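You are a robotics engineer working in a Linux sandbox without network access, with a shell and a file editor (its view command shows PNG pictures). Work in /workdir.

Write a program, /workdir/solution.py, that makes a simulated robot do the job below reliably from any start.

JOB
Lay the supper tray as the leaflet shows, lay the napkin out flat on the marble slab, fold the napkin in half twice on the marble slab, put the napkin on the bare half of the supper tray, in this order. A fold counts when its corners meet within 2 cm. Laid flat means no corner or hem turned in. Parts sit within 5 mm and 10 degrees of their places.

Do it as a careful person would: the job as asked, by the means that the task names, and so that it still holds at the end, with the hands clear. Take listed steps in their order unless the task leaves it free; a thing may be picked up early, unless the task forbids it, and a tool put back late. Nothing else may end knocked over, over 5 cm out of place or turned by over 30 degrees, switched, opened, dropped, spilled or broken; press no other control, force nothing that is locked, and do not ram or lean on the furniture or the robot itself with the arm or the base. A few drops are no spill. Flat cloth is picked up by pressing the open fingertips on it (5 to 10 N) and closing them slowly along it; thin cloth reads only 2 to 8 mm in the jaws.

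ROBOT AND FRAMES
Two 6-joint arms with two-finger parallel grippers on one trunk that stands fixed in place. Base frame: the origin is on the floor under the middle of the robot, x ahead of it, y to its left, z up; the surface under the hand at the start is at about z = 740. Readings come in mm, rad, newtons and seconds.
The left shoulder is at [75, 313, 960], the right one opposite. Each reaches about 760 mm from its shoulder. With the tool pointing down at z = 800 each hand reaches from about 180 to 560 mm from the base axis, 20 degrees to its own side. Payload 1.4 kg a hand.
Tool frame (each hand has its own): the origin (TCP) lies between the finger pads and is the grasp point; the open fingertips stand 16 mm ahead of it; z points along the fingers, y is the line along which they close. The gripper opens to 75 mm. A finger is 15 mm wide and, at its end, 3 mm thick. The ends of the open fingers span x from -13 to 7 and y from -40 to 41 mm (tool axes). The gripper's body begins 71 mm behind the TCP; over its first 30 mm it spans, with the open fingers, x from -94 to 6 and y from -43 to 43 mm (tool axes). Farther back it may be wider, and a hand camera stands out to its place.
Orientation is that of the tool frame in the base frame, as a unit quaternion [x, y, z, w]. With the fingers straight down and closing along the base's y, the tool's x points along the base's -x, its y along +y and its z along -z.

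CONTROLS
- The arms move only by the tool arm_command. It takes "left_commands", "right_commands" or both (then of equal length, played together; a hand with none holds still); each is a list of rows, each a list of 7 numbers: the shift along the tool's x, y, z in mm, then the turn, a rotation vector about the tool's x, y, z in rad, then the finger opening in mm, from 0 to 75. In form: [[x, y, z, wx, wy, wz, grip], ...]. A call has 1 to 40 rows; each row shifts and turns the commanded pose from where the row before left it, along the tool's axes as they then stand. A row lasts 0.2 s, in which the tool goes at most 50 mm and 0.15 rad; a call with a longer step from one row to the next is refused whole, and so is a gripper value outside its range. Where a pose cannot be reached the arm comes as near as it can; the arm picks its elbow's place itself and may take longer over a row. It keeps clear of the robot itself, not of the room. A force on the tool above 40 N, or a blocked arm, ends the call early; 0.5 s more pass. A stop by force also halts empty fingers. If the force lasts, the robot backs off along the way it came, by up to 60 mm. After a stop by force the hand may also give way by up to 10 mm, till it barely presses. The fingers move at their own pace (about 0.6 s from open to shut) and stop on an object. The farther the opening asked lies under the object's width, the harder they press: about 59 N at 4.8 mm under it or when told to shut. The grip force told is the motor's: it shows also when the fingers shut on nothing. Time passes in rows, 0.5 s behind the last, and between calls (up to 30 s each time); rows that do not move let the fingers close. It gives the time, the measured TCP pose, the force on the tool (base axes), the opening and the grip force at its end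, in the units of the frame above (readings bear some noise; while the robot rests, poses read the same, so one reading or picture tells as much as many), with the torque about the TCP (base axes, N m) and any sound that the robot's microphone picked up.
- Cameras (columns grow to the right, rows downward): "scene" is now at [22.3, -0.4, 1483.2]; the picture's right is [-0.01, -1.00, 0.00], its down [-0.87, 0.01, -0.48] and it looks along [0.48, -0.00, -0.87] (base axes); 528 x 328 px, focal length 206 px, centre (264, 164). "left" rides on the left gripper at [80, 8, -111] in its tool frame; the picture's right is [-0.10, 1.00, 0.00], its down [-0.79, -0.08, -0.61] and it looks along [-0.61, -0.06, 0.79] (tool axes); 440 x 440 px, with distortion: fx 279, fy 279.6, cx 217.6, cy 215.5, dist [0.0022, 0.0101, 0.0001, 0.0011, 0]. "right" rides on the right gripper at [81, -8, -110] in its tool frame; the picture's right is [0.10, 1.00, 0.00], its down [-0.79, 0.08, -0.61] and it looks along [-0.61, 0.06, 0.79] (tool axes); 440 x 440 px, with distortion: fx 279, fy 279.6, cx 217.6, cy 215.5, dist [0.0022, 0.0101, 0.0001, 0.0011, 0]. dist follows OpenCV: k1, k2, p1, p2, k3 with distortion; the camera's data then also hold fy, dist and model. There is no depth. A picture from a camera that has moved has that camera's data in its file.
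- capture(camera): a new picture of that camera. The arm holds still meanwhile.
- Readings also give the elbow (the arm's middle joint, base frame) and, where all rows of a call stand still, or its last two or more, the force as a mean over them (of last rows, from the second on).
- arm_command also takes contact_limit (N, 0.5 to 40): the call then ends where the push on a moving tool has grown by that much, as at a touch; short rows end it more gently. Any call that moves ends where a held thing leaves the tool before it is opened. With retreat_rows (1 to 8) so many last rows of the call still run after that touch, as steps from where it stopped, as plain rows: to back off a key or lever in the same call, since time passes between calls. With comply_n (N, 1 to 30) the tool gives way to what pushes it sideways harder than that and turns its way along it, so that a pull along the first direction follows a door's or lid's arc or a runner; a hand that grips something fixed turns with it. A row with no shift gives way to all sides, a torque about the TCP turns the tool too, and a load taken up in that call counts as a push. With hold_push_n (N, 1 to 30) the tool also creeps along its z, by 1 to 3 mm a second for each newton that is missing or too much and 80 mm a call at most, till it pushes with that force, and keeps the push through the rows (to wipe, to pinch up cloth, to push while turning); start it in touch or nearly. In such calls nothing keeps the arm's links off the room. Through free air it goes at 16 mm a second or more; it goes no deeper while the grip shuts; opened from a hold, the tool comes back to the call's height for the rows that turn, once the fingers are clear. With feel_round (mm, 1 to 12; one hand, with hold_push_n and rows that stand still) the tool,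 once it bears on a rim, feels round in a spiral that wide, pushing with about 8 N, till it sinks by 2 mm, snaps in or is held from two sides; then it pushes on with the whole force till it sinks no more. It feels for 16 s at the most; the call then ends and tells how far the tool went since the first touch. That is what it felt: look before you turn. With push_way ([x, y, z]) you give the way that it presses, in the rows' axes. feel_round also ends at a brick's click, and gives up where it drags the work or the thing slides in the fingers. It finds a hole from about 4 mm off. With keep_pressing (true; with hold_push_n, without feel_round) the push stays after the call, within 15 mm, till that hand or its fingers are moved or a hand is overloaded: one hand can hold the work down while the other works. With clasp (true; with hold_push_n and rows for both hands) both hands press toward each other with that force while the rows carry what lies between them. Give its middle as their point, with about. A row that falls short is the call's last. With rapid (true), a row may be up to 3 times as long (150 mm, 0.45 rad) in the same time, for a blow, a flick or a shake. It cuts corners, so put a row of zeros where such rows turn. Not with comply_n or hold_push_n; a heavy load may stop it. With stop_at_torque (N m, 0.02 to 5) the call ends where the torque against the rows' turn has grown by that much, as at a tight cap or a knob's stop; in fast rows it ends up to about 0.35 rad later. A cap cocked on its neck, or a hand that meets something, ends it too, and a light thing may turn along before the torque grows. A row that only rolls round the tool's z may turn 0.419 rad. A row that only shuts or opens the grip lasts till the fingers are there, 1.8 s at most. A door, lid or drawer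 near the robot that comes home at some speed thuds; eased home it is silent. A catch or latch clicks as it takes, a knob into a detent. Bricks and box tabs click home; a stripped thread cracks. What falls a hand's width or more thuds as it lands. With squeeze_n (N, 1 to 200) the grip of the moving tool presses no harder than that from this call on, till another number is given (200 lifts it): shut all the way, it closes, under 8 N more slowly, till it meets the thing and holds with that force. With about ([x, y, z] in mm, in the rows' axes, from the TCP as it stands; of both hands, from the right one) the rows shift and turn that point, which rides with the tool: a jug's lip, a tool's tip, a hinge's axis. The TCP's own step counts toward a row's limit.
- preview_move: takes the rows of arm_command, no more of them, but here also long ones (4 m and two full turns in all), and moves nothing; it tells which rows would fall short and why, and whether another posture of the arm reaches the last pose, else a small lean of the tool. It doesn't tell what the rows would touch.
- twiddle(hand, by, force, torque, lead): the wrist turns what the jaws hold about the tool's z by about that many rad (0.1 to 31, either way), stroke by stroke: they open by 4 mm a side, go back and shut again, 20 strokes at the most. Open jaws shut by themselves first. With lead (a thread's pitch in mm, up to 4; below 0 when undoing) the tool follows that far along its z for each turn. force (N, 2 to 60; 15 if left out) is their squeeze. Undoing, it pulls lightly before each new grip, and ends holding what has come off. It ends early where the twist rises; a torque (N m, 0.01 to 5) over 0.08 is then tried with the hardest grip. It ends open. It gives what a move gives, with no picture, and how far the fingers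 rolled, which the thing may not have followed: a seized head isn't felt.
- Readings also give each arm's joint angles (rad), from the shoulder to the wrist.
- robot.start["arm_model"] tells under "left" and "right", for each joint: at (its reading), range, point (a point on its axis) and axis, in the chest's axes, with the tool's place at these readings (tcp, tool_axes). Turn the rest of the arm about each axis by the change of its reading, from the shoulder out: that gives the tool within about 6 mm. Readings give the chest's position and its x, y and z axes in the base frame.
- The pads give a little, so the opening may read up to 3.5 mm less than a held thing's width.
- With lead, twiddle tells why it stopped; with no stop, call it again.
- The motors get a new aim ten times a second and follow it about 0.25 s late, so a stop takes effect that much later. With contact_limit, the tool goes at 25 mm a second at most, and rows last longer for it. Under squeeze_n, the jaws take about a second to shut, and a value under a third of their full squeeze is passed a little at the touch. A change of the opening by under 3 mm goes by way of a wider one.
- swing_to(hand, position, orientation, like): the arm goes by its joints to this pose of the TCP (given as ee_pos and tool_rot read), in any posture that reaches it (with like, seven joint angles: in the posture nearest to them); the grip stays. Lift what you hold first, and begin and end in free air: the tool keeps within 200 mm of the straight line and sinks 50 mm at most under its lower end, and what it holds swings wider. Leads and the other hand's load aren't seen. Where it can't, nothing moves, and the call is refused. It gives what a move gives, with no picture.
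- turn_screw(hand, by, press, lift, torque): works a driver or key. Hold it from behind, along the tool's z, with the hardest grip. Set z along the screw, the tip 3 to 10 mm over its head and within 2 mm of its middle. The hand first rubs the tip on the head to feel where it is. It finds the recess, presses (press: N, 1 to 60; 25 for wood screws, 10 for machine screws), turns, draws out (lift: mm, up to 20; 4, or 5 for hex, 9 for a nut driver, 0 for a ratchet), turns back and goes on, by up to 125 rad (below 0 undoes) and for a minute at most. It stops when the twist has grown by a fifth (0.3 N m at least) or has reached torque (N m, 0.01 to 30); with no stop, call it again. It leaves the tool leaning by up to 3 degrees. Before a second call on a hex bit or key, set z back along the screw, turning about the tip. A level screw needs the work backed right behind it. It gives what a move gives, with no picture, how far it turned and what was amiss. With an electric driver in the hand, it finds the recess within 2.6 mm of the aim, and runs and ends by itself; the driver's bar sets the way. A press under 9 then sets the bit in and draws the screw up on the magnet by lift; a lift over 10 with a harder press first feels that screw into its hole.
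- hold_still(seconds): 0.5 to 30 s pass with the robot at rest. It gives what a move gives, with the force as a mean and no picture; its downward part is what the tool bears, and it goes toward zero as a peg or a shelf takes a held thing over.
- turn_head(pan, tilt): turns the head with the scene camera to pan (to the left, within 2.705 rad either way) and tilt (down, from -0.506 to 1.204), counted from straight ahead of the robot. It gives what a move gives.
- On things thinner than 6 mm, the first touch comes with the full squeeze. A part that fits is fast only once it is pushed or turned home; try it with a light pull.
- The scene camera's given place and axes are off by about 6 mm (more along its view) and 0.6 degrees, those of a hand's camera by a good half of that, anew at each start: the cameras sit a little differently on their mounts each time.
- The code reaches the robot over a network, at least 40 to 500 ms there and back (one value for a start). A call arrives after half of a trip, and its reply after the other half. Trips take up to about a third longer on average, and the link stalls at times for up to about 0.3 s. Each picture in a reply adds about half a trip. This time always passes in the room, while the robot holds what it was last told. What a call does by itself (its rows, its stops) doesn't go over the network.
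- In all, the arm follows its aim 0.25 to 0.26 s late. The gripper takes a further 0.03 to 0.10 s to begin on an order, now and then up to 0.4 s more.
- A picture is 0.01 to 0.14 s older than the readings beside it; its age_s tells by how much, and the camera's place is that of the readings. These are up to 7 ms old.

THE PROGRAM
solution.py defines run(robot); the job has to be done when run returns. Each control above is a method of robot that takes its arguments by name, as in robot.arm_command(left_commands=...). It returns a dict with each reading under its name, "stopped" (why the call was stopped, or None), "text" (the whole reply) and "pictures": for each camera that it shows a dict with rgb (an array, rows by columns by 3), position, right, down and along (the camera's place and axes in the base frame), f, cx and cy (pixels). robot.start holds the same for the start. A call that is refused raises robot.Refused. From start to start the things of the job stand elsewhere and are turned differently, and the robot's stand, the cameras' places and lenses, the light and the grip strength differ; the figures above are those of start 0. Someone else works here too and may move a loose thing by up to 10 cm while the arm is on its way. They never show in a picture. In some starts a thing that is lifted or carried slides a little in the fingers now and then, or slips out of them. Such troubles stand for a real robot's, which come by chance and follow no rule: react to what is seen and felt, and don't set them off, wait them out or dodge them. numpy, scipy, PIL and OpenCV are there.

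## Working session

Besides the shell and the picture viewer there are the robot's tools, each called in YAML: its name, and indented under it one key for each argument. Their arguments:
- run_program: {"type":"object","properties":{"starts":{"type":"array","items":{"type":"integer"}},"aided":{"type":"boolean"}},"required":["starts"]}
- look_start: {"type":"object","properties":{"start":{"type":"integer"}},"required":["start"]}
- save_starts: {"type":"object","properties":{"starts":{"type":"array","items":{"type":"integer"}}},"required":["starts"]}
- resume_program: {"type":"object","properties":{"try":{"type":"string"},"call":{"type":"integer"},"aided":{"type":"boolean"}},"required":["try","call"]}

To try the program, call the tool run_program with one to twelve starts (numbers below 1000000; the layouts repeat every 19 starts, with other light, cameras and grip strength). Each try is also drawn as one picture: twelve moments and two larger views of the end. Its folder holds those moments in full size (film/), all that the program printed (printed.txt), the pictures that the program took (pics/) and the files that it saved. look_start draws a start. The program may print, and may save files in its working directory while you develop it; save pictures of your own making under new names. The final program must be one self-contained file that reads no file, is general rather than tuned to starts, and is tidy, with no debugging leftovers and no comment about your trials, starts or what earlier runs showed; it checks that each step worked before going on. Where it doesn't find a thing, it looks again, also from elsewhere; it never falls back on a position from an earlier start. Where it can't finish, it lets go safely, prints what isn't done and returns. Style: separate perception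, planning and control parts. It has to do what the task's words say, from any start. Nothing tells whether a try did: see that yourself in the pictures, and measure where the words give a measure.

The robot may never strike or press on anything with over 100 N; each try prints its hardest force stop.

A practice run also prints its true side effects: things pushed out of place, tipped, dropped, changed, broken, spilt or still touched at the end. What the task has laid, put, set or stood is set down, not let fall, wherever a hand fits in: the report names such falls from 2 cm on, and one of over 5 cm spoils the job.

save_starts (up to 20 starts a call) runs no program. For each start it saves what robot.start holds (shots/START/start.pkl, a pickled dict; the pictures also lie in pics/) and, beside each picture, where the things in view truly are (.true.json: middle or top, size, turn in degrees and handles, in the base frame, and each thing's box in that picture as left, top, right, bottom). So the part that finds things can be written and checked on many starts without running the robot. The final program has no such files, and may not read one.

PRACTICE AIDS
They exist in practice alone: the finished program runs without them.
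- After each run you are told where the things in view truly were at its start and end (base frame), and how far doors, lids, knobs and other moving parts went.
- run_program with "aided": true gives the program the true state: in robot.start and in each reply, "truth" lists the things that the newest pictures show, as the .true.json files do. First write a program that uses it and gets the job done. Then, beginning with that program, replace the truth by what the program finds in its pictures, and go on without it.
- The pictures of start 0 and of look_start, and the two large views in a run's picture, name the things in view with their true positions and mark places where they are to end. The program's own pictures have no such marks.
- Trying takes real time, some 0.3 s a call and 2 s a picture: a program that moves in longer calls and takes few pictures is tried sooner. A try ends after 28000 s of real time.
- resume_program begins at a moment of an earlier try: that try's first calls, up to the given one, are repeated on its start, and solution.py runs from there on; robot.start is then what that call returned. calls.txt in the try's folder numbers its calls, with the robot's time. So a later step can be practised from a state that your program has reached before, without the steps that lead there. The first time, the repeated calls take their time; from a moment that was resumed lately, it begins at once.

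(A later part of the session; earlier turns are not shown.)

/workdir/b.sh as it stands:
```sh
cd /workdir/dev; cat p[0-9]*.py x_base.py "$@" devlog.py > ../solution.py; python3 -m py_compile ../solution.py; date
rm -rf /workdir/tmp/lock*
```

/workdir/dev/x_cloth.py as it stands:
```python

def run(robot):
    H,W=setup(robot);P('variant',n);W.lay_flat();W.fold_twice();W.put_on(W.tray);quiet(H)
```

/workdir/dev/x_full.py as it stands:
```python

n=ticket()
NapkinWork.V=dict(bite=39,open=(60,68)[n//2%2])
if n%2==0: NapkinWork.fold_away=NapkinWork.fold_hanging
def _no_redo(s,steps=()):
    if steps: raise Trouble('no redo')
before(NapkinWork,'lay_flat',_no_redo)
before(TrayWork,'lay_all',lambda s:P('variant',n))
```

```bash
cd /workdir && cat dev/fake.py && cat dev/p9z_job.py
```

```text
# kinematic stand-in for dry runs of the planning code
import sys,pickle,json,glob,numpy as np,os
sys.path.insert(0,'/workdir');import solution as S
from scipy.spatial.transform import Rotation
class Fake:
    class Refused(Exception):pass
    def __init__(s,n):
        s.start=pickle.load(open(f'/workdir/shots/{n}/start.pkl','rb'))
        s.start['truth']=sum([json.load(open(f))['things'] for f in glob.glob(f'/workdir/shots/{n}/pics/*.true.json')],[])
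        s.k={h:S.Kinematics(s.start,h) for h in('left','right')};s.p={h:s.k[h].pose(s.k[h].at) for h in s.k};s.r=dict(s.start);s.t=0
    def rep(s):
        for h in s.k: s.r[h+'_joint angles']=np.insert(s.k[h].solve(*s.p[h]),2,0)
        return dict(s.r,pictures={})
    def swing_to(s,hand,position,orientation,like=None): s.p[hand]=np.array(position),Rotation.from_quat(orientation).as_matrix();return s.rep()
    def arm_command(s,**kw):
        for h in s.k:
            for r in kw.get(h+'_commands',[]):
                p,R=s.p[h];s.p[h]=p+R@r[:3],R@S.turn(r[3:6]);s.r[h+'_opening']=max(r[6],2.5*(p[2]<770 or s.r[h+'_opening']==2.5))
        return s.rep()
    def capture(s,camera): return s.start
    def hold_still(s,seconds): return s.rep()
S.Calibration.solve=lambda s:0;S.Calibration.add=lambda s,v:0
import cv2
ST=[0]
S.Napkin.shortfall=lambda s,*a,o=S.Napkin.shortfall:(np.random.uniform(0,22),*o(s,*a)[1:])
S.Napkin.still_lies=lambda *a:False
S.NapkinWork.V=dict(bite=39)
for nm in('draw_out','spread','fold','move_to_tray'): S.after(S.NapkinWork,nm,lambda *a:ST.__setitem__(0,ST[0]+1))
S.Napkin.motion=lambda s,v,a,R,t,*x:(R,t)
def survey(H):
    T=S.truth();t=np.array(T['supper tray']['centre']);tb=H.table=S.Table.__new__(S.Table);B=S.Box
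    tb.tray=B(t,[170,115,11]);tb.slab=B(t+[15,330,-12],[200,200,0]);tb.board=B(T['serving board']['centre'],[135,80,5]);tb.leaflet=B(t+[330,330,120],[148,210,1],S.about([0,1,0],-1.1));tb.wall=B(t+[0,1125,0],[2000,200,2000]);tb.unknown=B(t-[0,830,0],[600,500,160])
    return tb,[]
S.survey=survey
def look(s,*a,old=S.NapkinWork.look):
    m=s.middle[:2]-[6+110*(ST[0]>3),0] if ST[0]<6 else a[0][:2];sl=s.slab[:2];h=144;S.truth()['napkin']['lies_open']=1
    sq=lambda a,b,c,d:m+np.array([[a,c],[b,c],[b,d],[a,d]])
    poly=[sl+np.array([[-68,-119],[60,-20],[35,75],[-150,40],[-150,-20],[-125,-80]]),m+np.array([[-20,-90],[120,30],[125,170],[-70,140],[-75,0]]),sq(-h,h,-h,110),sq(-h,h,-h,h),sq(0,h,-h,h),sq(0,h,0,h),sq(-72,72,-72,72)][ST[0]]
    def mosaic(v,pts,l):
        im=np.zeros(pts.shape[:2],'f4');cv2.fillPoly(im,[np.int32(poly-pts[0,0,:2])[:,::-1].copy()],1);u=(pts[...,:2]-m+h)/23.3;return np.float32(im*(.17+.7*(np.sin(np.pi*u)**2).prod(-1))),im>-1
    S.mosaic=mosaic;return old(s,*a)
S.NapkinWork.look=look
os.chdir('/workdir/tmp')
for n in sys.argv[1:]:
    ST[0]=int(os.environ.get('ST',0));open('out.txt','w');F=Fake(int(n));F.start['time_s']=9*ST[0];S.run(F);t=open('out.txt').read();print(n,[l.split(')] [')[0].replace('1.5, ','').replace('pinch ','') for l in t.split('\n') if ' pinch ' in l or 'TROUB' in l],t[t.find('Traceback'):][-300:])
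os.system('rm -rf /workdir/tmp/lock*')


# ======================================================================================
# The job as a whole
# ======================================================================================

# The first pictures: the hand's bearing, reach, height, roll, tilt and opening.
SURVEY = {"right": [(45, 300, 985, 0, 0, 75), (30, 400, 930, 60, 0, 75), (60, 380, 985, -20, 15, 0), (75, 380, 960, -70, 0, 75),
                    (55, 330, 930, 20, -8, 0), (15, 280, 985, 40, 0, 75), (0, 260, 985, 0, 0, 75)],
          "left": [(70, 250, 985, 0, 0, 0), (52, 370, 985, -10, 12, 0), (40, 390, 950, -75, 0, 75), (30, 250, 985, 0, 0, 0),
                   (15, 380, 985, 0, 15, 0), (-5, 400, 930, 70, 0, 75), (-25, 250, 985, 0, 0, 0), (-45, 400, 950, 50, 0, 75),
                   (-25, 340, 890, 0, -15, 75), (10, 330, 990, -60, 0, 75)]}


def survey(hands):
    """Looks over the table with both hands and calibrates the arms by these pictures."""
    calibration, views = Calibration([arm.model for arm in hands.both]), []
    hands.travel(hands.left, hands.polar(hands.left, *SURVEY["left"][0][:5]), 0)
    for arm in (hands.right, hands.left):
        own = []
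        for *pose, opening in SURVEY[arm.side]:
            hands.travel(arm, hands.polar(arm, *pose), opening)
            own.append(arm.look())
            calibration.add(own[-1])
        calibration.tips[arm.side] = find_fingertips([view for view in own if view.opening > 70])
        arm.model.white = find_white(own)
        views += own
    calibration.solve()
    table = Table(views)
    calibration.decks = [table.board, Box(table.tray.middle - 7 * UP, [160, 105, 4], table.tray.axes)]
    calibration.solve((2, 1.2, 0.8, 0.6, 0.6, 0.6))
    DEV.note('models', **{a.side: dict(errors=a.model.errors) for a in hands.both})  #D
    return Table(views), views


def run(robot):
    hands = Hands(robot)
    undone = ["lay the tray", "lay the napkin flat", "fold it twice", "put it on the tray", "check the tray"]
    try:
        table, views = survey(hands)
        tray_work = TrayWork(hands, table, views)
        tray_work.lay_all()
        undone.pop(0)
        napkin_work = NapkinWork(hands, table, tray_work.tray)
        napkin_work.lay_flat()
        undone.pop(0)
        napkin_work.fold_twice()
        undone.pop(0)
        tray_work.check_all()
        napkin_work.put_on(tray_work.tray)
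        undone.pop(0)
        tray_work.check_all()
    except (Trouble, robot.Refused) as trouble:
        print(f"Not done: {', '.join(undone)} ({trouble})")
    finally:
        hands.withdraw()
    finish(hands, tray_work)  #D
```

```bash
cd /workdir && cat dev/p7_hands.py dev/p5_clothplan.py
```

```text
# ======================================================================================
# Control: both arms among the things on the table
# ======================================================================================

class Hands:
    """Both arms; they keep clear of each other and of the solids."""

    LOW_THINGS = Box([400, 0, TABLE_Z], [900, 1500, 40])    # a hand that travels stays above this

    def __init__(self, robot):
        self.robot = robot
        self.both = self.left, self.right = [Arm(robot, "left"), Arm(robot, "right")]
        self.solids = []

    def other(self, arm):
        return self.right if arm is self.left else self.left

    def obstacles(self, arms):
        return [*self.solids, *[arm_solid(a.model, a.q, a.opening) for a in self.both if a not in arms]]

    def room(self, arm, opening, alone=False):
        solids = [self.LOW_THINGS, *self.obstacles(self.both if alone else [arm])]
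        return lambda q: arm_clearance(arm.model, q, opening, solids, arm.load)

    def travel(self, arm, q, grip=None, step=40, make_way=True):
        """Goes to motor angles through free air; the other arm makes way if it must."""
        opening = max(arm.opening, grip or 0)
        for _ in range(3):
            try:
                path = free_path(arm.model, arm.aim, q, self.room(arm, opening), step)
            except Trouble:
                if not make_way:
                    raise
                self.park(self.other(arm))
                path = free_path(arm.model, arm.aim, q, self.room(arm, opening), step)
            if arm.follow(path, grip):
                return arm.learn()
            if arm.stopped:
                break
        raise Trouble("an arm was stopped on its way")

    def polar(self, arm, bearing, radius, z, roll=0, tilt=0):
        """Motor angles for a pose given from the arm's own base, in degrees."""
        bearing, roll, tilt = np.radians([bearing, roll, tilt])
        q, _ = arm.model.solve(at_height(arm.model.kin.base + radius * way(bearing), z), tool_axes(bearing + roll, tilt))
        return np.clip(q, arm.model.kin.low, arm.model.kin.high)

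    def park(self, arm):
        q = self.polar(arm, 45 if arm is self.left else -20, 280, 975)
        if np.abs(q - arm.aim).max() > 0.02:
            self.travel(arm, q, make_way=False)

    def withdraw(self):
        """Opens both hands and takes them away from the work."""
        for arm in self.both:
            with suppress(Trouble, self.robot.Refused):
                arm.set_grip([min(arm.opening + 20, 75)] * 3)
                self.park(arm)

    def look_at(self, arm, points, distance, grip=None, most=3):
        """Pictures that together show the points."""
        unseen, views = np.ones(len(points), bool), []
        opening = arm.opening if grip is None else grip
        example = View(self.robot.start["pictures"][arm.side], arm.model, arm.q, opening)
        while unseen.any() and len(views) < most:
            q, sees = plan_view(example, arm.aim, points, unseen, distance, self.room(arm, opening, alone=True))
            if not len(q) or not sees[0, unseen].any():
                break
            self.travel(arm, q[0], grip)
            views.append(arm.look())
            unseen &= ~sees[0]
        if not views:
            raise Trouble("a place can't be looked at")
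        return views

    def nearer_first(self, point):
        return sorted(self.both, key=lambda arm: norm((point - arm.model.kin.base)[:2]))

    def look_over(self, low, high):
        """Pictures of the table within these bounds, each part by the nearer arm."""
        points, views = Grid(low, high, 50).points().reshape(-1, 3), []
        for arm, side in zip(self.both, (points[:, 1] >= 0, points[:, 1] < 0)):
            if side.any():
                self.park(self.other(arm))
                views += self.look_at(arm, points[side], 380, 0, 7)
        return views

    def look_closely(self, point, screens):
        """Two pictures of a point from different sides."""
        views = []
        for arm in self.nearer_first(point):
            self.park(self.other(arm))
            while len(views) < 2:
                q = plan_close_view(arm.model, arm.aim, point, views, screens, self.room(arm, 75))
                if not len(q):
                    break
                self.travel(arm, q[0], 75)
                views.append(arm.look())
            if views:
                return views
        raise Trouble("a place can't be looked at")

    @staticmethod
    def move_straight(arm, pose, step):
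        if not arm.follow(straight_path(arm.model, arm.aim, [pose], step)):
            raise Trouble("a hand was stopped")

    def shift(self, arms, offset, step):
        if not drive({arm: arm.line(offset, step) for arm in arms}):
            raise Trouble("a hand was stopped")

    def carry(self, arms, stations, step, grips=None):
        """Takes the fingertips through stations: a point and wanted axes for each hand."""
        paths = plan_carry([a.model for a in arms], [a.aim for a in arms], stations, self.obstacles(arms), step)
        if not drive(dict(zip(arms, paths)), grips):
            raise Trouble("the napkin slipped, or a hand was stopped")

    def glide(self, arms, offsets, step, grips=None):
        self.carry(arms, [[(arm.tips() + offset, arm.axes()) for arm in arms] for offset in offsets], step, grips)

    def plan_touches(self, arms, wishes, track, weight=3.0):
        return plan_touches([arm.model for arm in arms], wishes, track, self.obstacles(self.both), weight)

    def rub(self, arms, plan, force):
        """Presses the fingertips down and takes them along a planned track; tells whether they got to its end."""
        stops, openings = plan
        grips = np.linspace(openings[0], openings[-1], int((np.ptp(openings) or 40) / 4) + 2)
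        self.travel(arms[0], stops[0][0], grips[0])
        if len(arms) == 2:
            try:
                self.travel(arms[1], stops[1][0], grips[0], make_way=False)
            except Trouble:
                self.travel(arms[1], stops[1][0], grips[0])
                self.travel(arms[0], stops[0][0], grips[0], make_way=False)
        if not drive({arm: np.linspace(q[0], q[1], 4)[1:] for arm, q in zip(arms, stops)}):
            raise Trouble("a hand was stopped")
        commands = {}
        for arm, q in zip(arms, stops):
            arm.settle(1.5, 2)
            down = arm.leading(np.linspace(q[1], q[2], 4)[1:])[:-2]
            along = arm.pressing(resample(q[2:], np.abs(openings - openings[0]) + np.arange(len(openings)) / 99, len(grips)), force)
            commands[arm] = down + [(down[-1] + along[0]) / 2] + along[:1] * 2 + along + along[-1:] * 3 + [q[-1]]
        return drive(commands, np.r_[[grips[0]] * 6, grips], lead=False)

    def pinch(self, arms, plan, force=8.0):
        """Gives where the fingertips hold the cloth, and their axes."""
        if not self.rub(arms, plan, force):
            raise Trouble("a hand was stopped")
        self.shift(arms, 12 * UP, 6)
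        if not all(arm.holds() for arm in arms):
            raise Trouble("the fingers closed on nothing")
        return at_height([arm.tips() for arm in arms], TABLE_Z), [arm.axes() for arm in arms]

    def let_go(self, arms, ahead, height=9.0, length=40.0, pull=0.0):
        """Pulls on, opens and sweeps the held hem forward with the hind finger, so that it falls flat."""
        held = [(at_height(arm.tips(), TABLE_Z + height + 13 * abs(arm.axes()[2, 1])), arm.axes()) for arm in arms]
        for distances, grips in (([15], [0] * int(pull / 4) + [7, 14, 20, 26]), ([26, length], 26)):
            for arm in arms:
                arm.settle(2.5, 2)
            self.carry(arms, [[(point + (pull + d) * ahead, axes) for point, axes in held] for d in distances], 4, grips)
        self.glide(arms, [25 * UP, 60 * UP - 25 * ahead], 12)

    def let_slip(self, arms, ahead):
        """Opens while the hind finger stays where it is, and rises so that the held hem is tipped forward."""
        plog('landed', tp(arms), round(arms[0].axes()[2, 1], 2))  #D
        lean = abs(arms[0].axes()[2, 1])
        self.glide(arms, [18 * ahead + 15 * lean * UP], 3, [6, 12, 18, 24, 30])
        plog('opened')  #D
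        clear = 20 * lean ** 3 * ahead
        self.glide(arms, [clear + 4 * ahead + 14 * (1 - lean ** 3) * UP, clear + 16 * ahead + 30 * UP, clear + 55 * UP], 8)
        plog('risen')  #D

    def smooth(self, arms, wishes, track=STROKE, force=5.0):
        """One fingertip pins the cloth while the other strokes away from it and lays over what stands up."""
        self.rub(arms, self.plan_touches(arms, [(*wish, None) for wish in wishes], track, 6), force)
        self.glide(arms, [20 * UP, 55 * UP - 20 * wishes[0][1]], 12, max(track[-1, 3], 11))


# ======================================================================================
# Planning: hands on the cloth
# ======================================================================================

PINCH_OPENING = 40.0


def pinch_track(opening=PINCH_OPENING, slide=13.0, dip=0.5):
    """A track has rows of: the hand's way ahead, its rise, the lean that lowers the hind finger, and the opening."""
    return np.array([[0, 0, dip / opening, opening], [slide, 0, dip / opening, 0]])


def shuffle_track(gap):
    """The front finger stands on a lower layer that shows by this gap; the hind one draws the top layer toward it."""
    opening, closing = gap + 13, gap + 4
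    return np.array([[0, 0, 0, opening], [closing / 2, 0, 0, opening - closing]])


STROKE = np.array([[0, 0, 0.05, 0], [9, 0, 0.05, 10], [45, 0, 0.05, 70]])
SCOOP = np.array([[0, 0, 0.03, 0], [11, 0, 0.03, 17], [21, 6, 0.3, 38], [31, 6, 0.22, 55], [41, 1, 0.04, 73]])


def touch_options(model, point, ahead, later, track, solids, weight):
    """Costs and motor angles (hovering, just above, along the track) of the ways to touch at a point, best first.

    The fingers are to move along ahead. later is a place where they must be able to move along another heading,
    that heading, and the cost of having to lean otherwise there."""
    pleat = heading(ahead) + np.pi / 2
    yaw, tilt = combinations(pleat + np.radians(np.arange(-180, 180, 7.5)), np.radians(np.arange(-20, 50, 5.0)))
    stops = np.vstack([track[0], track[0], track, track[-1]])
    stops[[0, 1, -1], 1] += 14
    axes = about(way(pleat + wrap(yaw - pleat, np.pi))[:, None], -stops[:, 2]) @ tool_axes(yaw, tilt)[:, None]
    places = point + stops[:, :2] @ [ahead, UP] - axes @ TIPS
    places[:, 0] -= 52 * axes[:, 0, :, 2]
    q, good = model.solve(places, axes)
    cost = np.abs(tilt) + tilt ** 2 + 0.15 * q[:, 1, 5] ** 2 + weight * np.abs(wrap(yaw - pleat, np.pi))
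    if later is not None:
        place, later_yaw = later[0], yaw + later[1] - heading(ahead)
        then, reached = model.solve(place - tool_axes(later_yaw, tilt) @ TIPS, tool_axes(later_yaw, tilt))
        roll = wrap(later_yaw - model.kin.bearing(place))
        cost = cost + 4 * np.maximum(np.abs(roll) - 1.85, 0) + later[2] * ~(reached & (then[:, 2] > 0.75) & (tilt > -0.1))
    q, cost = q[good.all(1), :-1], cost[good.all(1)]
    room = np.min([arm_clearance(model, q[:, k], opening, solids) for k, opening in enumerate(stops[:-1, 3])], 0)
    order = np.argsort(np.where(room > 3, cost, np.inf))[:(room > 3).sum()]
    return cost[order], q[order]


def best_together(models, options):
    """The cheapest of each arm's options such that the arms stay well apart; None if there is none."""
    if not all(len(cost) for cost, _ in options):
        return None
    if len(models) == 1:
        return [options[0][1][0]]
    coarse = np.r_[0, 1, 28:30, 30:39:2, 39:42, 44:55]
    (first, radii), (second, _) = [model.balls(q[:150], PINCH_OPENING, False) for model, (_, q) in zip(models, options)]
    first, second, radii = first[..., coarse, :], second[..., coarse, :], radii[coarse]
    costs = options[0][0][:150, None] + options[1][0][:150]
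    order, best, choice = np.argsort(costs, axis=None), np.inf, None
    for start in range(0, len(order), 300):
        a, b = np.unravel_index(order[start:start + 300], costs.shape)
        if costs[a[0], b[0]] >= best:
            break
        spare = gap_between(first[a], radii, second[b], radii).min(1) - ARM_GAP
        total = costs[a, b] + np.where(spare > 6, np.maximum(30 - spare, 0) / 60, np.inf)
        if total.min() < best:
            best, choice = total.min(), [options[0][1][a[total.argmin()]], options[1][1][b[total.argmin()]]]
    return choice


def plan_touches(models, wishes, track, solids, weight=3.0):
    """Each arm's motor angles, and the openings, for wishes of a point, a way ahead and a later need."""
    found = best_together(models, [touch_options(model, *wish, track, solids, weight) for model, wish in zip(models, wishes)])
    if not found:
        raise Trouble("the napkin can't be reached there")
    return found, track[:, 3]


def plan_carry(models, starts, stations, solids, step):
    """Paths that take the fingertips through stations (a point and wanted axes for each hand), leaning as needed."""
    twist, lean, aside = combinations(np.radians([-90, -60, -40, -25, -12, 0, 12, 25, 40, 60, 90]),
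                                      np.radians(np.arange(-36, 79, 6)), np.radians([-30, -15, 0, 15, 30]))
    paths = [[q] for q in starts]
    for station in stations:
        options = []
        for model, path, (point, wanted) in zip(models, paths, station):
            place, before = model.pose(path[-1])
            bearing = model.kin.bearing(point)
            axes = about(way(bearing), aside) @ about(way(bearing - np.pi / 2), lean) @ about(UP, twist) @ wanted
            spin = turn_vector(before.T @ axes)
            share = np.array([[1 / 3], [2 / 3], [1.0]])
            axes = before @ turn(spin[:, None] * share)
            tips = place + before @ TIPS
            q, good = model.solve(tips + (point - tips) * share - axes @ TIPS, axes)
            cost = 1.3 * np.abs(twist) + 0.6 * np.hypot(lean, aside) + 0.3 * norm(spin) + 2 * np.maximum(0.75 - q[:, -1, 2], 0)
            q, cost = q[good.all(1)], cost[good.all(1)]
            cost = cost + np.where(arm_clearance(model, q, PINCH_OPENING, solids).min(1) > 4, 0, np.inf)
            order = np.argsort(cost)[:np.isfinite(cost).sum()]
            options.append((cost[order], q[order]))
        found = best_together(models, options)
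        if not found:
            P("carry", np.round(station[0][0]), [len(c) for c, _ in options])  #D
            raise Trouble("the napkin can't be carried there")
        ends = [q[-1] for q in found]
        lines = [np.array([path[-1], *straight_path(model, path[-1], [model.pose(end)], step)])
                 for model, path, end in zip(models, paths, ends)]
        for path, line in zip(paths, lines):
            path += list(resample(line, np.arange(len(line)), max(map(len, lines)))[1:])
    return [path[1:] for path in paths]
```

```bash
cd /workdir && cat dev/p3_napkin.py dev/x_base.py dev/devlog.py
```

```text
# ======================================================================================
# Perception: the napkin
# ======================================================================================

NAPKIN_SIDE = 288.0
CHECKS, CHECK_PITCH = 12, 23.3      # whole dark checks along a side, and their spacing


class Napkin:
    """The napkin's outline from above, and its four outermost corners, anticlockwise from the near right one."""

    def __init__(self, views, middle, tray, reach=260):
        grid = Grid(middle - reach, middle + reach)
        points = grid.points(middle[2] + 3)
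        red, seen = mosaic(views, points, lambda view: view.redness)
        red = seen * (red - np.median(red[seen & (np.abs(red) < 0.12)]))
        self.tray = tray
        cloth = self.cover(views, red, points, 1)
        outlines = cv2.findContours(cloth, cv2.RETR_EXTERNAL, cv2.CHAIN_APPROX_NONE)[0]
        outline = max(outlines, key=cv2.contourArea, default=None)
        if outline is None or cv2.contourArea(outline) < 5000:
            raise Trouble("the napkin is not in view")
        self.grid, self.area, self.pattern = grid, cv2.contourArea(outline), blur(cloth_shade(red), 1.5)
        self.looks = cloth_looks(red, cloth, 1)
        self.all_seen = cv2.erode(np.uint8(seen), disc(4))[outline[:, 0, 1], outline[:, 0, 0]].mean() > 0.94
        self.outline = at_height(grid.place(outline[:, 0]), TABLE_Z)
        self.hull = at_height(grid.place(cv2.convexHull(outline)[:, 0]), TABLE_Z)
        self.corners = widest_four(self.hull)
        self.middle = self.corners.mean(0)
        self.weave = Weave(grid, red, self.frame())

    def cover(self, views, red, points, step):
        """1 where the napkin lies, on a grid of that step. The tray is as red as its stripes, but more yellow.

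        The laid half of the tray is left out, for the spoon is as red as the checks."""
        yellow, _ = mosaic(views, points, lambda view: view.warmth - view.redness - view.model.white @ [1, -1])
        tray = (self.tray.box().distance(points) < 14) & (yellow > 0.22)
        red = red * (self.tray.box([110, 0, 11], [60, 100, 11]).distance(points) > 0)
        cloth = np.uint8(red > np.where(tray, 0.55, 0.1)) & cv2.dilate(np.uint8(red > 0.6), disc(22 // step))
        return cv2.morphologyEx(cv2.erode(cloth, disc(1 // step)), cv2.MORPH_CLOSE, disc(12 // step))

    def box(self):
        return Box((self.hull.min(0) + self.hull.max(0)) / 2, np.ptp(self.hull, axis=0) / 2 + [-10, -10, 55])

    def edge(self, start, end, low, high):
        """A point and the direction of the outline between low and high mm along the way from start to end."""
        ahead = unit(end - start)
        inward = np.cross(UP, ahead) * np.sign(np.cross(ahead, self.middle - start)[2])
        along, across = (self.outline - start) @ ahead, (self.outline - start) @ inward
        stops = np.linspace(low, high, 24)
        depth = np.array([across[np.abs(along - stop) < 4].min(initial=99) for stop in stops])
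        slope = np.median((depth[12:] - depth[:12]) / (stops[12] - stops[0]))
        return start + np.median(depth - slope * stops) * inward, unit(ahead + slope * inward)

    def frame(self):
        """Where the corners would be if the four sides ran straight on."""
        sides = zip(self.corners, np.roll(self.corners, -1, 0))
        lines = [self.edge(a, b, 0.08 * norm(b - a), 0.92 * norm(b - a)) for a, b in sides]
        return np.array([crossing(*lines[k - 1], *lines[k]) for k in range(4)])

    def hem_point(self, corner, toward, distance):
        """The point of the edge at that distance from a corner, and the way inward there."""
        if self.weave.is_whole():
            return self.weave.hem_point(corner, toward, distance)
        start, end, other = self.corners[[corner, toward, (2 * corner - toward) % 4]]
        point, ahead = self.edge(start, end, max(distance - 25, 4), distance + 35)
        meeting = crossing(point, ahead, *self.edge(start, other, 4, 40))
        inward = np.cross(UP, ahead) * np.sign(np.cross(end - start, self.middle - start)[2])
        return point + (distance + np.clip((meeting - point) @ ahead, -6, 6)) * ahead, inward

    def counterparts(self, corner, toward, distance):
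        """A point of an edge, and the point of the opposite edge on which a fold has to lay it."""
        if self.weave.is_whole():
            return [self.hem_point(*edge, distance)[0] for edge in ((corner, toward), ((2 * corner - toward) % 4, (corner + 2) % 4))]
        point = self.frame()[[corner, toward]].mean(0)
        return [point, 2 * self.frame().mean(0) - point]

    def dents(self):
        """How far the outline stays from each corner of the weave, and from each of its hems."""
        rim = np.array([[self.weave.place(at) for at in row] for row in np.linspace(self.weave.corners, np.roll(self.weave.corners, -1, 0), 13)])
        gaps = norm(rim[:, :, None] - self.outline).min(-1)
        return gaps[0], gaps[2:-2].max(0)

    def sides(self):
        frame = self.frame()
        return norm(np.roll(frame, -1, 0) - frame)

    def is_spread(self):
        return self.weave.is_whole() and self.dents()[1].max() < 14 and self.sides()[0] > 275

    def evenness(self, corner, *distances):
        """How plainly the checks show on the way in from a corner: about 0.45 where the cloth is smooth."""
        frame = self.frame()
        ways = unit(frame[[(corner + 1) % 4, corner - 1]] - frame[corner])
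        patch = Grid([-24, -24], [24, 24]).points(0).reshape(-1, 3)
        shades = sample(self.pattern, self.grid.pixel(frame[corner] + np.outer(distances, unit(ways.sum(0)))[:, None] + patch))
        shades = unit(shades - shades.mean(1, keepdims=True)) / len(patch) ** 0.5
        return np.abs(shades @ np.exp(2j * np.pi * patch @ self.weave.ways.T / CHECK_PITCH ** 2)).min()

    def misshape(self, times):
        """How far the sides are from those of a napkin folded so many times."""
        return np.abs(self.sides() - np.tile([NAPKIN_SIDE / 2, NAPKIN_SIDE / times], 2) - 2).max()

    def is_folded(self, times):
        return self.misshape(times) < 20 and min(self.evenness(corner, 65, 85) for corner in (times, 2)) > 0.2

    def shortfall(self, toward, flat):
        """How far the top layer of four stays inside the outline beside the open corner, that point, and the way inward.

        flat is the weave as it was before the napkin was folded."""
        hems = flat.corners[1] * [1, -1]
        expected = self.weave.number(self.frame().mean(0)) + [2.95, 2.9]
        number = hems + np.round(expected - hems) + unit(flat.corners[toward] - flat.corners[2])
        point, inward = self.hem_point(2, toward, CHECK_PITCH + 4)
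        return (self.weave.place(number) - point) @ inward, point, inward

    def still_lies(self, view, corner):
        """Whether the view shows cloth where that corner lay."""
        patch = self.frame()[corner] + 30 * unit(self.middle - self.frame()[corner])
        red, seen = mosaic([view], Grid(patch - 20, patch + 20, 2).points(), lambda view: view.redness)
        return seen.mean() > 0.3 and (red[seen] > 0.5).mean() > 0.1

    def glimpse(self, view, ahead, spin, shift):
        """Points on and around the cloth that a hand sees ahead of it, moved back by a motion, and their shades."""
        points = self.grid.points(TABLE_Z + 3)[::2, ::2]
        now = points @ spin.T + shift
        red, seen = mosaic([view], now, lambda view: view.redness)
        red = seen * (red - np.median(view.redness[(view.clear > 0) & (np.abs(view.redness) < 0.12)]))
        seen = cv2.erode(np.uint8(seen), disc(3)) & cv2.dilate(np.uint8(self.looks[::2, ::2] > 1), disc(20)) > 0
        seen &= ((now - view.tool[0] - view.tool[1] @ TIPS) @ ahead > 12) & (norm(now - view.place) < 1.9 * (view.place[2] - TABLE_Z))
        some = slice(None, None, seen.sum() // 600 + 1)
        return points[seen][some], cloth_looks(red, self.cover([view], red, now, 2), 2)[seen][some]

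    def misfit(self, places, shades, pivot, tried):
        """How ill the shades fit under each tried motion: a shift in x and y, and a turn about the pivot."""
        fits = []
        for part in np.array_split(tried, 16):
            before = (places - pivot - at_height(part, 0)[:, None]) @ about(UP, part[:, 2]) + pivot
            fits.append(np.abs(sample(self.looks, self.grid.pixel(before)) - shades).mean(1))
        return np.concatenate(fits) + 0.02 * ((tried / [30, 30, 0.1]) ** 2).sum(1)

    def motion(self, views, ahead, spin, shift, reach=11):
        """Renews the turn and shift that the cloth has made, by its checks and its edge, within reach of the known one."""
        glimpses = [self.glimpse(view, ahead, spin, shift) for view in views]
        glimpses = [(places, shades) for places, shades in glimpses if len(places) > 240]
        if not glimpses:
            return spin, shift
        pivot, best = np.vstack([places for places, _ in glimpses]).mean(0), np.zeros(3)
        for steps, count in (([3.6, 3.6, 0.015 + reach / 3000], int(reach / 3.6)), ([0.6, 0.6, 0.005], 3)):
            tried = best + np.array(combinations(*[np.arange(-n, n + 1) for n in (count, count, 4)])).T * steps
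            best = tried[sum(self.misfit(*glimpse, pivot, tried) for glimpse in glimpses).argmin()]
        more = about(UP, best[2])
        return spin @ more, shift + spin @ (pivot + at_height(best, 0) - more @ pivot)


class Weave:
    """The whole dark checks of the top layer, numbered away from the robot and to the left."""

    def __init__(self, grid, red, frame):
        soft = blur(np.minimum(red, 0.7), 3)
        points = at_height(grid.place(np.argwhere((soft == cv2.dilate(soft, disc(7))) & (soft > 0.42))[:, ::-1]), TABLE_Z)
        if not len(points):
            raise Trouble("the napkin's checks are not in view")
        ways = self.ways = CHECK_PITCH * unit([frame[1] + frame[2] - frame[0] - frame[3], frame[2] + frame[3] - frame[0] - frame[1]])
        reached = [norm(points - frame.mean(0)).argmin()]
        numbers = [np.zeros(2)]
        for check, number in zip(reached, numbers):
            for step in np.vstack([np.eye(2), -np.eye(2)]):
                misses = norm(points - points[check] - step @ ways)
                if misses.min() < 6 and misses.argmin() not in reached:
                    reached.append(misses.argmin())
                    numbers.append(number + step)
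        self.points, self.numbers = points[reached], np.array(numbers)
        self.numbers -= [max(range(1 - CHECKS, 1), key=lambda first: ((line >= first) & (line < first + CHECKS)).sum())
                         for line in self.numbers.T]
        self.count = ((self.numbers >= 0) & (self.numbers < CHECKS)).all(1).sum()
        (near, far), (right, left) = [self.hems(grid, soft, axis) for axis in (0, 1)]
        self.corners = np.array([[near, right], [far, right], [far, left], [near, left]])

    def hems(self, grid, soft, axis):
        """The numbers of two opposite hems: one lies half a pitch out, the other runs through a further row of checks."""
        low, high = [sample(soft, grid.pixel([self.place(np.roll([row, along], axis)) for along in range(CHECKS)])).mean()
                     for row in (-0.85, CHECKS - 0.15)]
        return (-0.95, CHECKS - 0.5) if low > high else (-0.5, CHECKS - 0.05)

    def is_whole(self):
        return self.count > CHECKS * (CHECKS - 1) + 4

    def number(self, point):
        return self.numbers[0] + self.ways @ (point - self.points[0]) / CHECK_PITCH ** 2

    def place(self, number):
        """Where the cloth at these numbers would lie if it ran on flat from the inner checks nearby."""
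        offsets = self.numbers - number
        far = norm(offsets) + 9 * ((self.numbers < 1) | (self.numbers > CHECKS - 2)).any(1)
        weights = np.exp(-(far - far.min()) ** 2 / 8)[:, None]
        return np.linalg.lstsq(np.c_[offsets, 1 + 0 * far] * weights, self.points * weights, rcond=None)[0][2]

    def hem_point(self, corner, toward, distance):
        along = unit(self.corners[toward] - self.corners[corner])
        point, further = [self.place(self.corners[corner] + along * (distance / CHECK_PITCH + more)) for more in (0, 3)]
        return point, np.cross(UP, unit(further - point)) * (1 if toward == (corner + 1) % 4 else -1)


def cloth_shade(redness):
    """0 on the marble, 0.4 on the napkin's pink stripes and 1 on its dark checks."""
    return np.interp(redness, [0.03, 0.14, 0.7], [0, 0.4, 1])


def cloth_looks(redness, cover, step):
    """The shade, raised all over the napkin so that its edge counts for more than its checks."""
    return blur(cover * (1.5 + cloth_shade(redness)), 1.5 / step)


def crossing(first, first_way, second, second_way):
    sine = np.cross(first_way, second_way)[2]
    return first + first_way * np.cross(second - first, second_way)[2] / (sine if abs(sine) > 0.05 else np.inf)


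def widest_four(hull):
    """The four points of a convex outline that span the largest area."""
    height = np.cross((hull[None] - hull[:, None])[:, :, None], (hull[None] - hull[:, None])[:, None])[..., 2]
    a, c = np.unravel_index((height.max(2) - height.min(2)).argmax(), height.shape[:2])
    corners = hull[[a, height[a, c].argmin(), c, height[a, c].argmax()]]
    return np.roll(corners, -corners.sum(1).argmin(), 0)

def P(*a):
    print(DEV.calls(),*a,file=open('out.txt','a'))
def begin(robot,resume=None):
    truth()
    if robot.start['time_s']<1:
        H=Hands(robot);H.table,H.views=survey(H);return H
    import pickle
    now=robot.start;Lg=pickle.load(open(f'/workdir/runs/{resume}/log.pkl','rb'));robot.start=Lg[0][2];H=Hands(robot)
    for p in robot.start['pictures'].values(): p['rgb']=cv2.imdecode(p['rgb'],1)
    for a in H.both:
        a.read(now);a.aim=a.q;a.grip=a.opening if a.opening>4 else 0.
        a.model.errors=[kw for n,kw,r in Lg if n=='note:models'][-1][a.side]['errors']
    for l in Lg[:40]: TR.update({t['name']:t for t in l[2].get('truth') or [] if t['name'] not in TR})
    return H
TR={}
def truth():
    TR.update({t['name']:t for t in DEV.truth or []});return TR
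def ticket():
    import os
    for n in range(99):
        try: os.mkdir(f'/workdir/tmp/lock{n}');return n
        except FileExistsError: pass
def nap(): return truth().get('napkin',dict(own_corners=[[0,0,740]]*4,lies_open=0,top_z=0))
def cors(): return np.array(nap()['own_corners'])
def plog(*t): P(*t,cors().ravel().astype(int)-[0,0,740]*4,nap()['lies_open'],nap()['top_z'])
def after(cls,name,f):
    old=getattr(cls,name)
    def new(s,*a,**k):
        r=old(s,*a,**k);f(s,r,*a);return r
    new.__name__=name;setattr(cls,name,new)
def quiet(H):
    try:
        for a,b in((H.left,20),(H.right,0)): H.travel(a,H.polar(a,b,430,1250,0,120))
    except Exception as e: P('quiet',e)
def yaw_of(x): return int(np.degrees(wrap(heading(x.axes()[:,1])-np.pi/2)))
def tp(arms): return np.array([a.tips()+a.miss()-[0,0,740] for a in arms]).ravel().round().astype(int)
< truncated lines 265-270 >
...,*a:plog('pinch',[(float(x.opening),yaw_of(x),int(np.degrees(np.arcsin(-x.pose()[1][2,0])))) for x in arms],tp(arms)))
def looked(s,r,*a):
    DEV.note('napkin',count=len(s.views),slab=a[0] if a and a[0] is not None else s.middle);plog('LOOK',round(r.area/288**2,2),r.sides().astype(int),r.weave.count,np.round(r.dents()).ravel().astype(int) if r.weave.is_whole() else '');r.true=cors()
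after(NapkinWork,'look',looked)
before(Hands,'let_go',lambda s,arms,*a:plog('landed',tp(arms),[yaw_of(a) for a in arms],np.round([a.miss() for a in arms]).ravel()))
before(Hands,'glide',lambda s,arms,o,*a:plog('swept',tp(arms)) if o[0][2]==25 else 0)
after(Hands,'smooth',lambda s,r,*a:plog('smoothed'))
def watched(N,motions,goals,arms):
    o=[]
    for g,(R,t) in zip(goals,motions):
        k=norm(N.true-g).argmin();o+=list((R@N.true[k]+t-cors()[k])[:2])
    plog('watch',np.round(o).astype(int),tp(arms))
NM=dict(cup='pudding cup',bottle='cream bottle',shaker='cinnamon shaker',spoon='pudding spoon')
def tc(item):
    t=truth()[NM[item.name]];return np.array(t['centre'])+(0 if item.stands else 28.5*way(np.radians(t['yaw'])))
def ie(item,pose): return f"err {pose[0]-tc(item)} tilt {np.degrees(np.arccos(pose[1][2,2])):.0f}/{truth()[NM[item.name]]['tilt']}"
def ts(item):
    t=truth()['supper tray'];return (tc(item)-t['centre'])@about(UP,np.radians(t['yaw']+90))+[0,0,12]-item.seat
def se(item,target): return f"seen {item.pose[0]-target[0]} true {ts(item)}"

def side(H,c):
    try:
        q=plan_close_view(H.left.model,H.left.aim,c,[],[],H.room(H.left,75));H.travel(H.left,q[0],75);H.left.look()
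    except Exception as e: P('side',e)
def setup(robot,resume=None):
    H=begin(robot,resume)
    if not hasattr(H,'table'):
        T=truth();t=np.array(T['supper tray']['centre']);tb=H.table=Table.__new__(Table);B=Box
        tb.tray=B(t,[170,115,11]);tb.slab=B(t+[15,330,-12],[200,200,0]);tb.board=B(at_height(T['serving board']['centre'],745),[135,80,5],about(UP,np.radians(T['serving board']['yaw']+90)));tb.leaflet=B(t+[350,330,120],[148,210,1],about([0,1,0],-1.1));tb.wall=B(t+[0,1125,0],[2000,200,2000]);tb.unknown=B(t-[0,830,0],[600,500,160])
    items=make_items();tray=Tray(H.table.tray,items)
    H.solids=[i.solid(tray.seat(i)) for i in items]+tray.solids()+H.table.solids()
    return H,NapkinWork(H,H.table,tray)
after(NapkinWork,'lay_flat',lambda *a:P('STAGE flat'))
def finish(H,W):
    for it in W.items*bool(TR): P('END',it.name,ts(it),truth()[NM[it.name]]['tilt'],truth()[NM[it.name]]['yaw'])
    if TR: quiet(H)


# ---- development wrapper
import pickle as _pk, time as _tm, traceback as _tb
class _Logged:
    def __init__(s, robot):
        s._r = robot; s.log = []; s.Refused = robot.Refused
        s.start = robot.start; s._add('start', {}, robot.start); s.truth = robot.start.get('truth')
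    def _add(s, name, kw, r):
        d = dict(r); d.pop('text', None) if not r.get('stopped') and 'out of reach' not in r.get('text','') else None
        d['pictures'] = {c: dict(p, rgb=cv2.imencode('.png', np.ascontiguousarray(p['rgb']))[1]) for c, p in r.get('pictures', {}).items()}
        s.log.append((name, kw, d))
        if r.get('truth'): s.truth = r['truth']
    def note(s, name, **kw):
        s.log.append(('note:' + name, kw, {}))
    def calls(s):
        return sum(1 for l in s.log if not l[0].startswith('note') and l[0] != 'start')
    def __getattr__(s, name):
        def call(**kw):
            r = getattr(s._r, name)(**kw); s._add(name, kw, r); return r
        return call
_run = run
def run(robot):
    np.set_printoptions(precision=1, suppress=True, linewidth=170)
    w = _Logged(robot); t = _tm.time(); globals()['DEV'] = w
    try: _run(w)
    except Exception as e: print('CRASH', repr(e)[:100]); print(_tb.format_exc(), file=open('out.txt', 'a'))
    finally:
        _pk.dump(w.log, open('log.pkl', 'wb')); print('real time', round(_tm.time() - t), 'cpu', round(_tm.process_time()), 'MB', __import__('resource').getrusage(0).ru_maxrss // 1000)
```

```bash
cd /workdir && sed -i "s/S.NapkinWork.V=dict(bite=39)/S.NapkinWork.V=dict(bite=39,open=64)/; s/for nm in('draw_out','spread','fold','move_to_tray')/for nm in('draw_out','spread','fold','move_to_tray')+(('fold_away',) if S.NapkinWork.fold_away.__name__=='fold_hanging' else ())/" dev/fake.py && sh b.sh x_full.py x_cloth.py && timeout 500 python3 dev/fake.py 8 3 9 2>&1 | tail -20
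```

```text
real time 32 cpu 29 MB 337
8 ['13 [(2.5, -39, 0', '28 [(2.5, 88, -14), (2.5, 120, 10', '60 [(2.5, -22, 20), (2.5, -22, -9', '88 [(2.5, -90, 0), (2.5, 90, 5', '122 [(2.5, -90, 0), (2.5, 90, 5', '155 [(2.5, 0, 0', '219 [(2.5, -45, 0'] (0,h,0,h),sq(-72,72,-72,72)][ST[0]]
         ~~~~~~~~~~~~~~~~~~~~~~~~~~~~~~~~~~~~~~~~~~~~~~~~~~~~~~~~~~~~~~~~~~~~~~~~~~~~~~~~~~~~~~~~~~~~~~~~~~~~~~~~~~~~~~~~~~~~~~~~~~~~~~~~~~~~~~~~~~~~~~~~~~~~~~~~~~~~~~~~~~~~~~~~~~~~~~~~~~~~~~~~~~~~~~~~~~~~~~~~~~~~~~~~~~^^^^^^^
IndexError: list index out of range


CRASH IndexError('list index out of range')
real time 30 cpu 58 MB 337
3 ['13 [(2.5, -38, 0', '28 [(2.5, 88, 0), (2.5, 105, 40', '60 [(2.5, 0, 15), (2.5, 52, 15', '88 [(2.5, 90, 0), (2.5, 89, 20', '124 [(2.5, 90, 0), (2.5, 89, 20', '157 [(2.5, 0, 0', '221 [(2.5, -44, 0'] (0,h,0,h),sq(-72,72,-72,72)][ST[0]]
         ~~~~~~~~~~~~~~~~~~~~~~~~~~~~~~~~~~~~~~~~~~~~~~~~~~~~~~~~~~~~~~~~~~~~~~~~~~~~~~~~~~~~~~~~~~~~~~~~~~~~~~~~~~~~~~~~~~~~~~~~~~~~~~~~~~~~~~~~~~~~~~~~~~~~~~~~~~~~~~~~~~~~~~~~~~~~~~~~~~~~~~~~~~~~~~~~~~~~~~~~~~~~~~~~~~^^^^^^^
IndexError: list index out of range


CRASH IndexError('list index out of range')
real time 27 cpu 84 MB 337
9 ['13 [(2.5, -38, 0', '28 [(2.5, 88, 0), (2.5, 113, 40', '60 [(2.5, 0, 20), (2.5, 45, 20', '90 [(2.5, 90, 0), (2.5, 90, 20', '126 [(2.5, 90, 0), (2.5, 90, 20', '159 [(2.5, 0, 0', '193 [(2.5, -44, 0'] (0,h,0,h),sq(-72,72,-72,72)][ST[0]]
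         ~~~~~~~~~~~~~~~~~~~~~~~~~~~~~~~~~~~~~~~~~~~~~~~~~~~~~~~~~~~~~~~~~~~~~~~~~~~~~~~~~~~~~~~~~~~~~~~~~~~~~~~~~~~~~~~~~~~~~~~~~~~~~~~~~~~~~~~~~~~~~~~~~~~~~~~~~~~~~~~~~~~~~~~~~~~~~~~~~~~~~~~~~~~~~~~~~~~~~~~~~~~~~~~~~~^^^^^^^
IndexError: list index out of range


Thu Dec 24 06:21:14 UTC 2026
```

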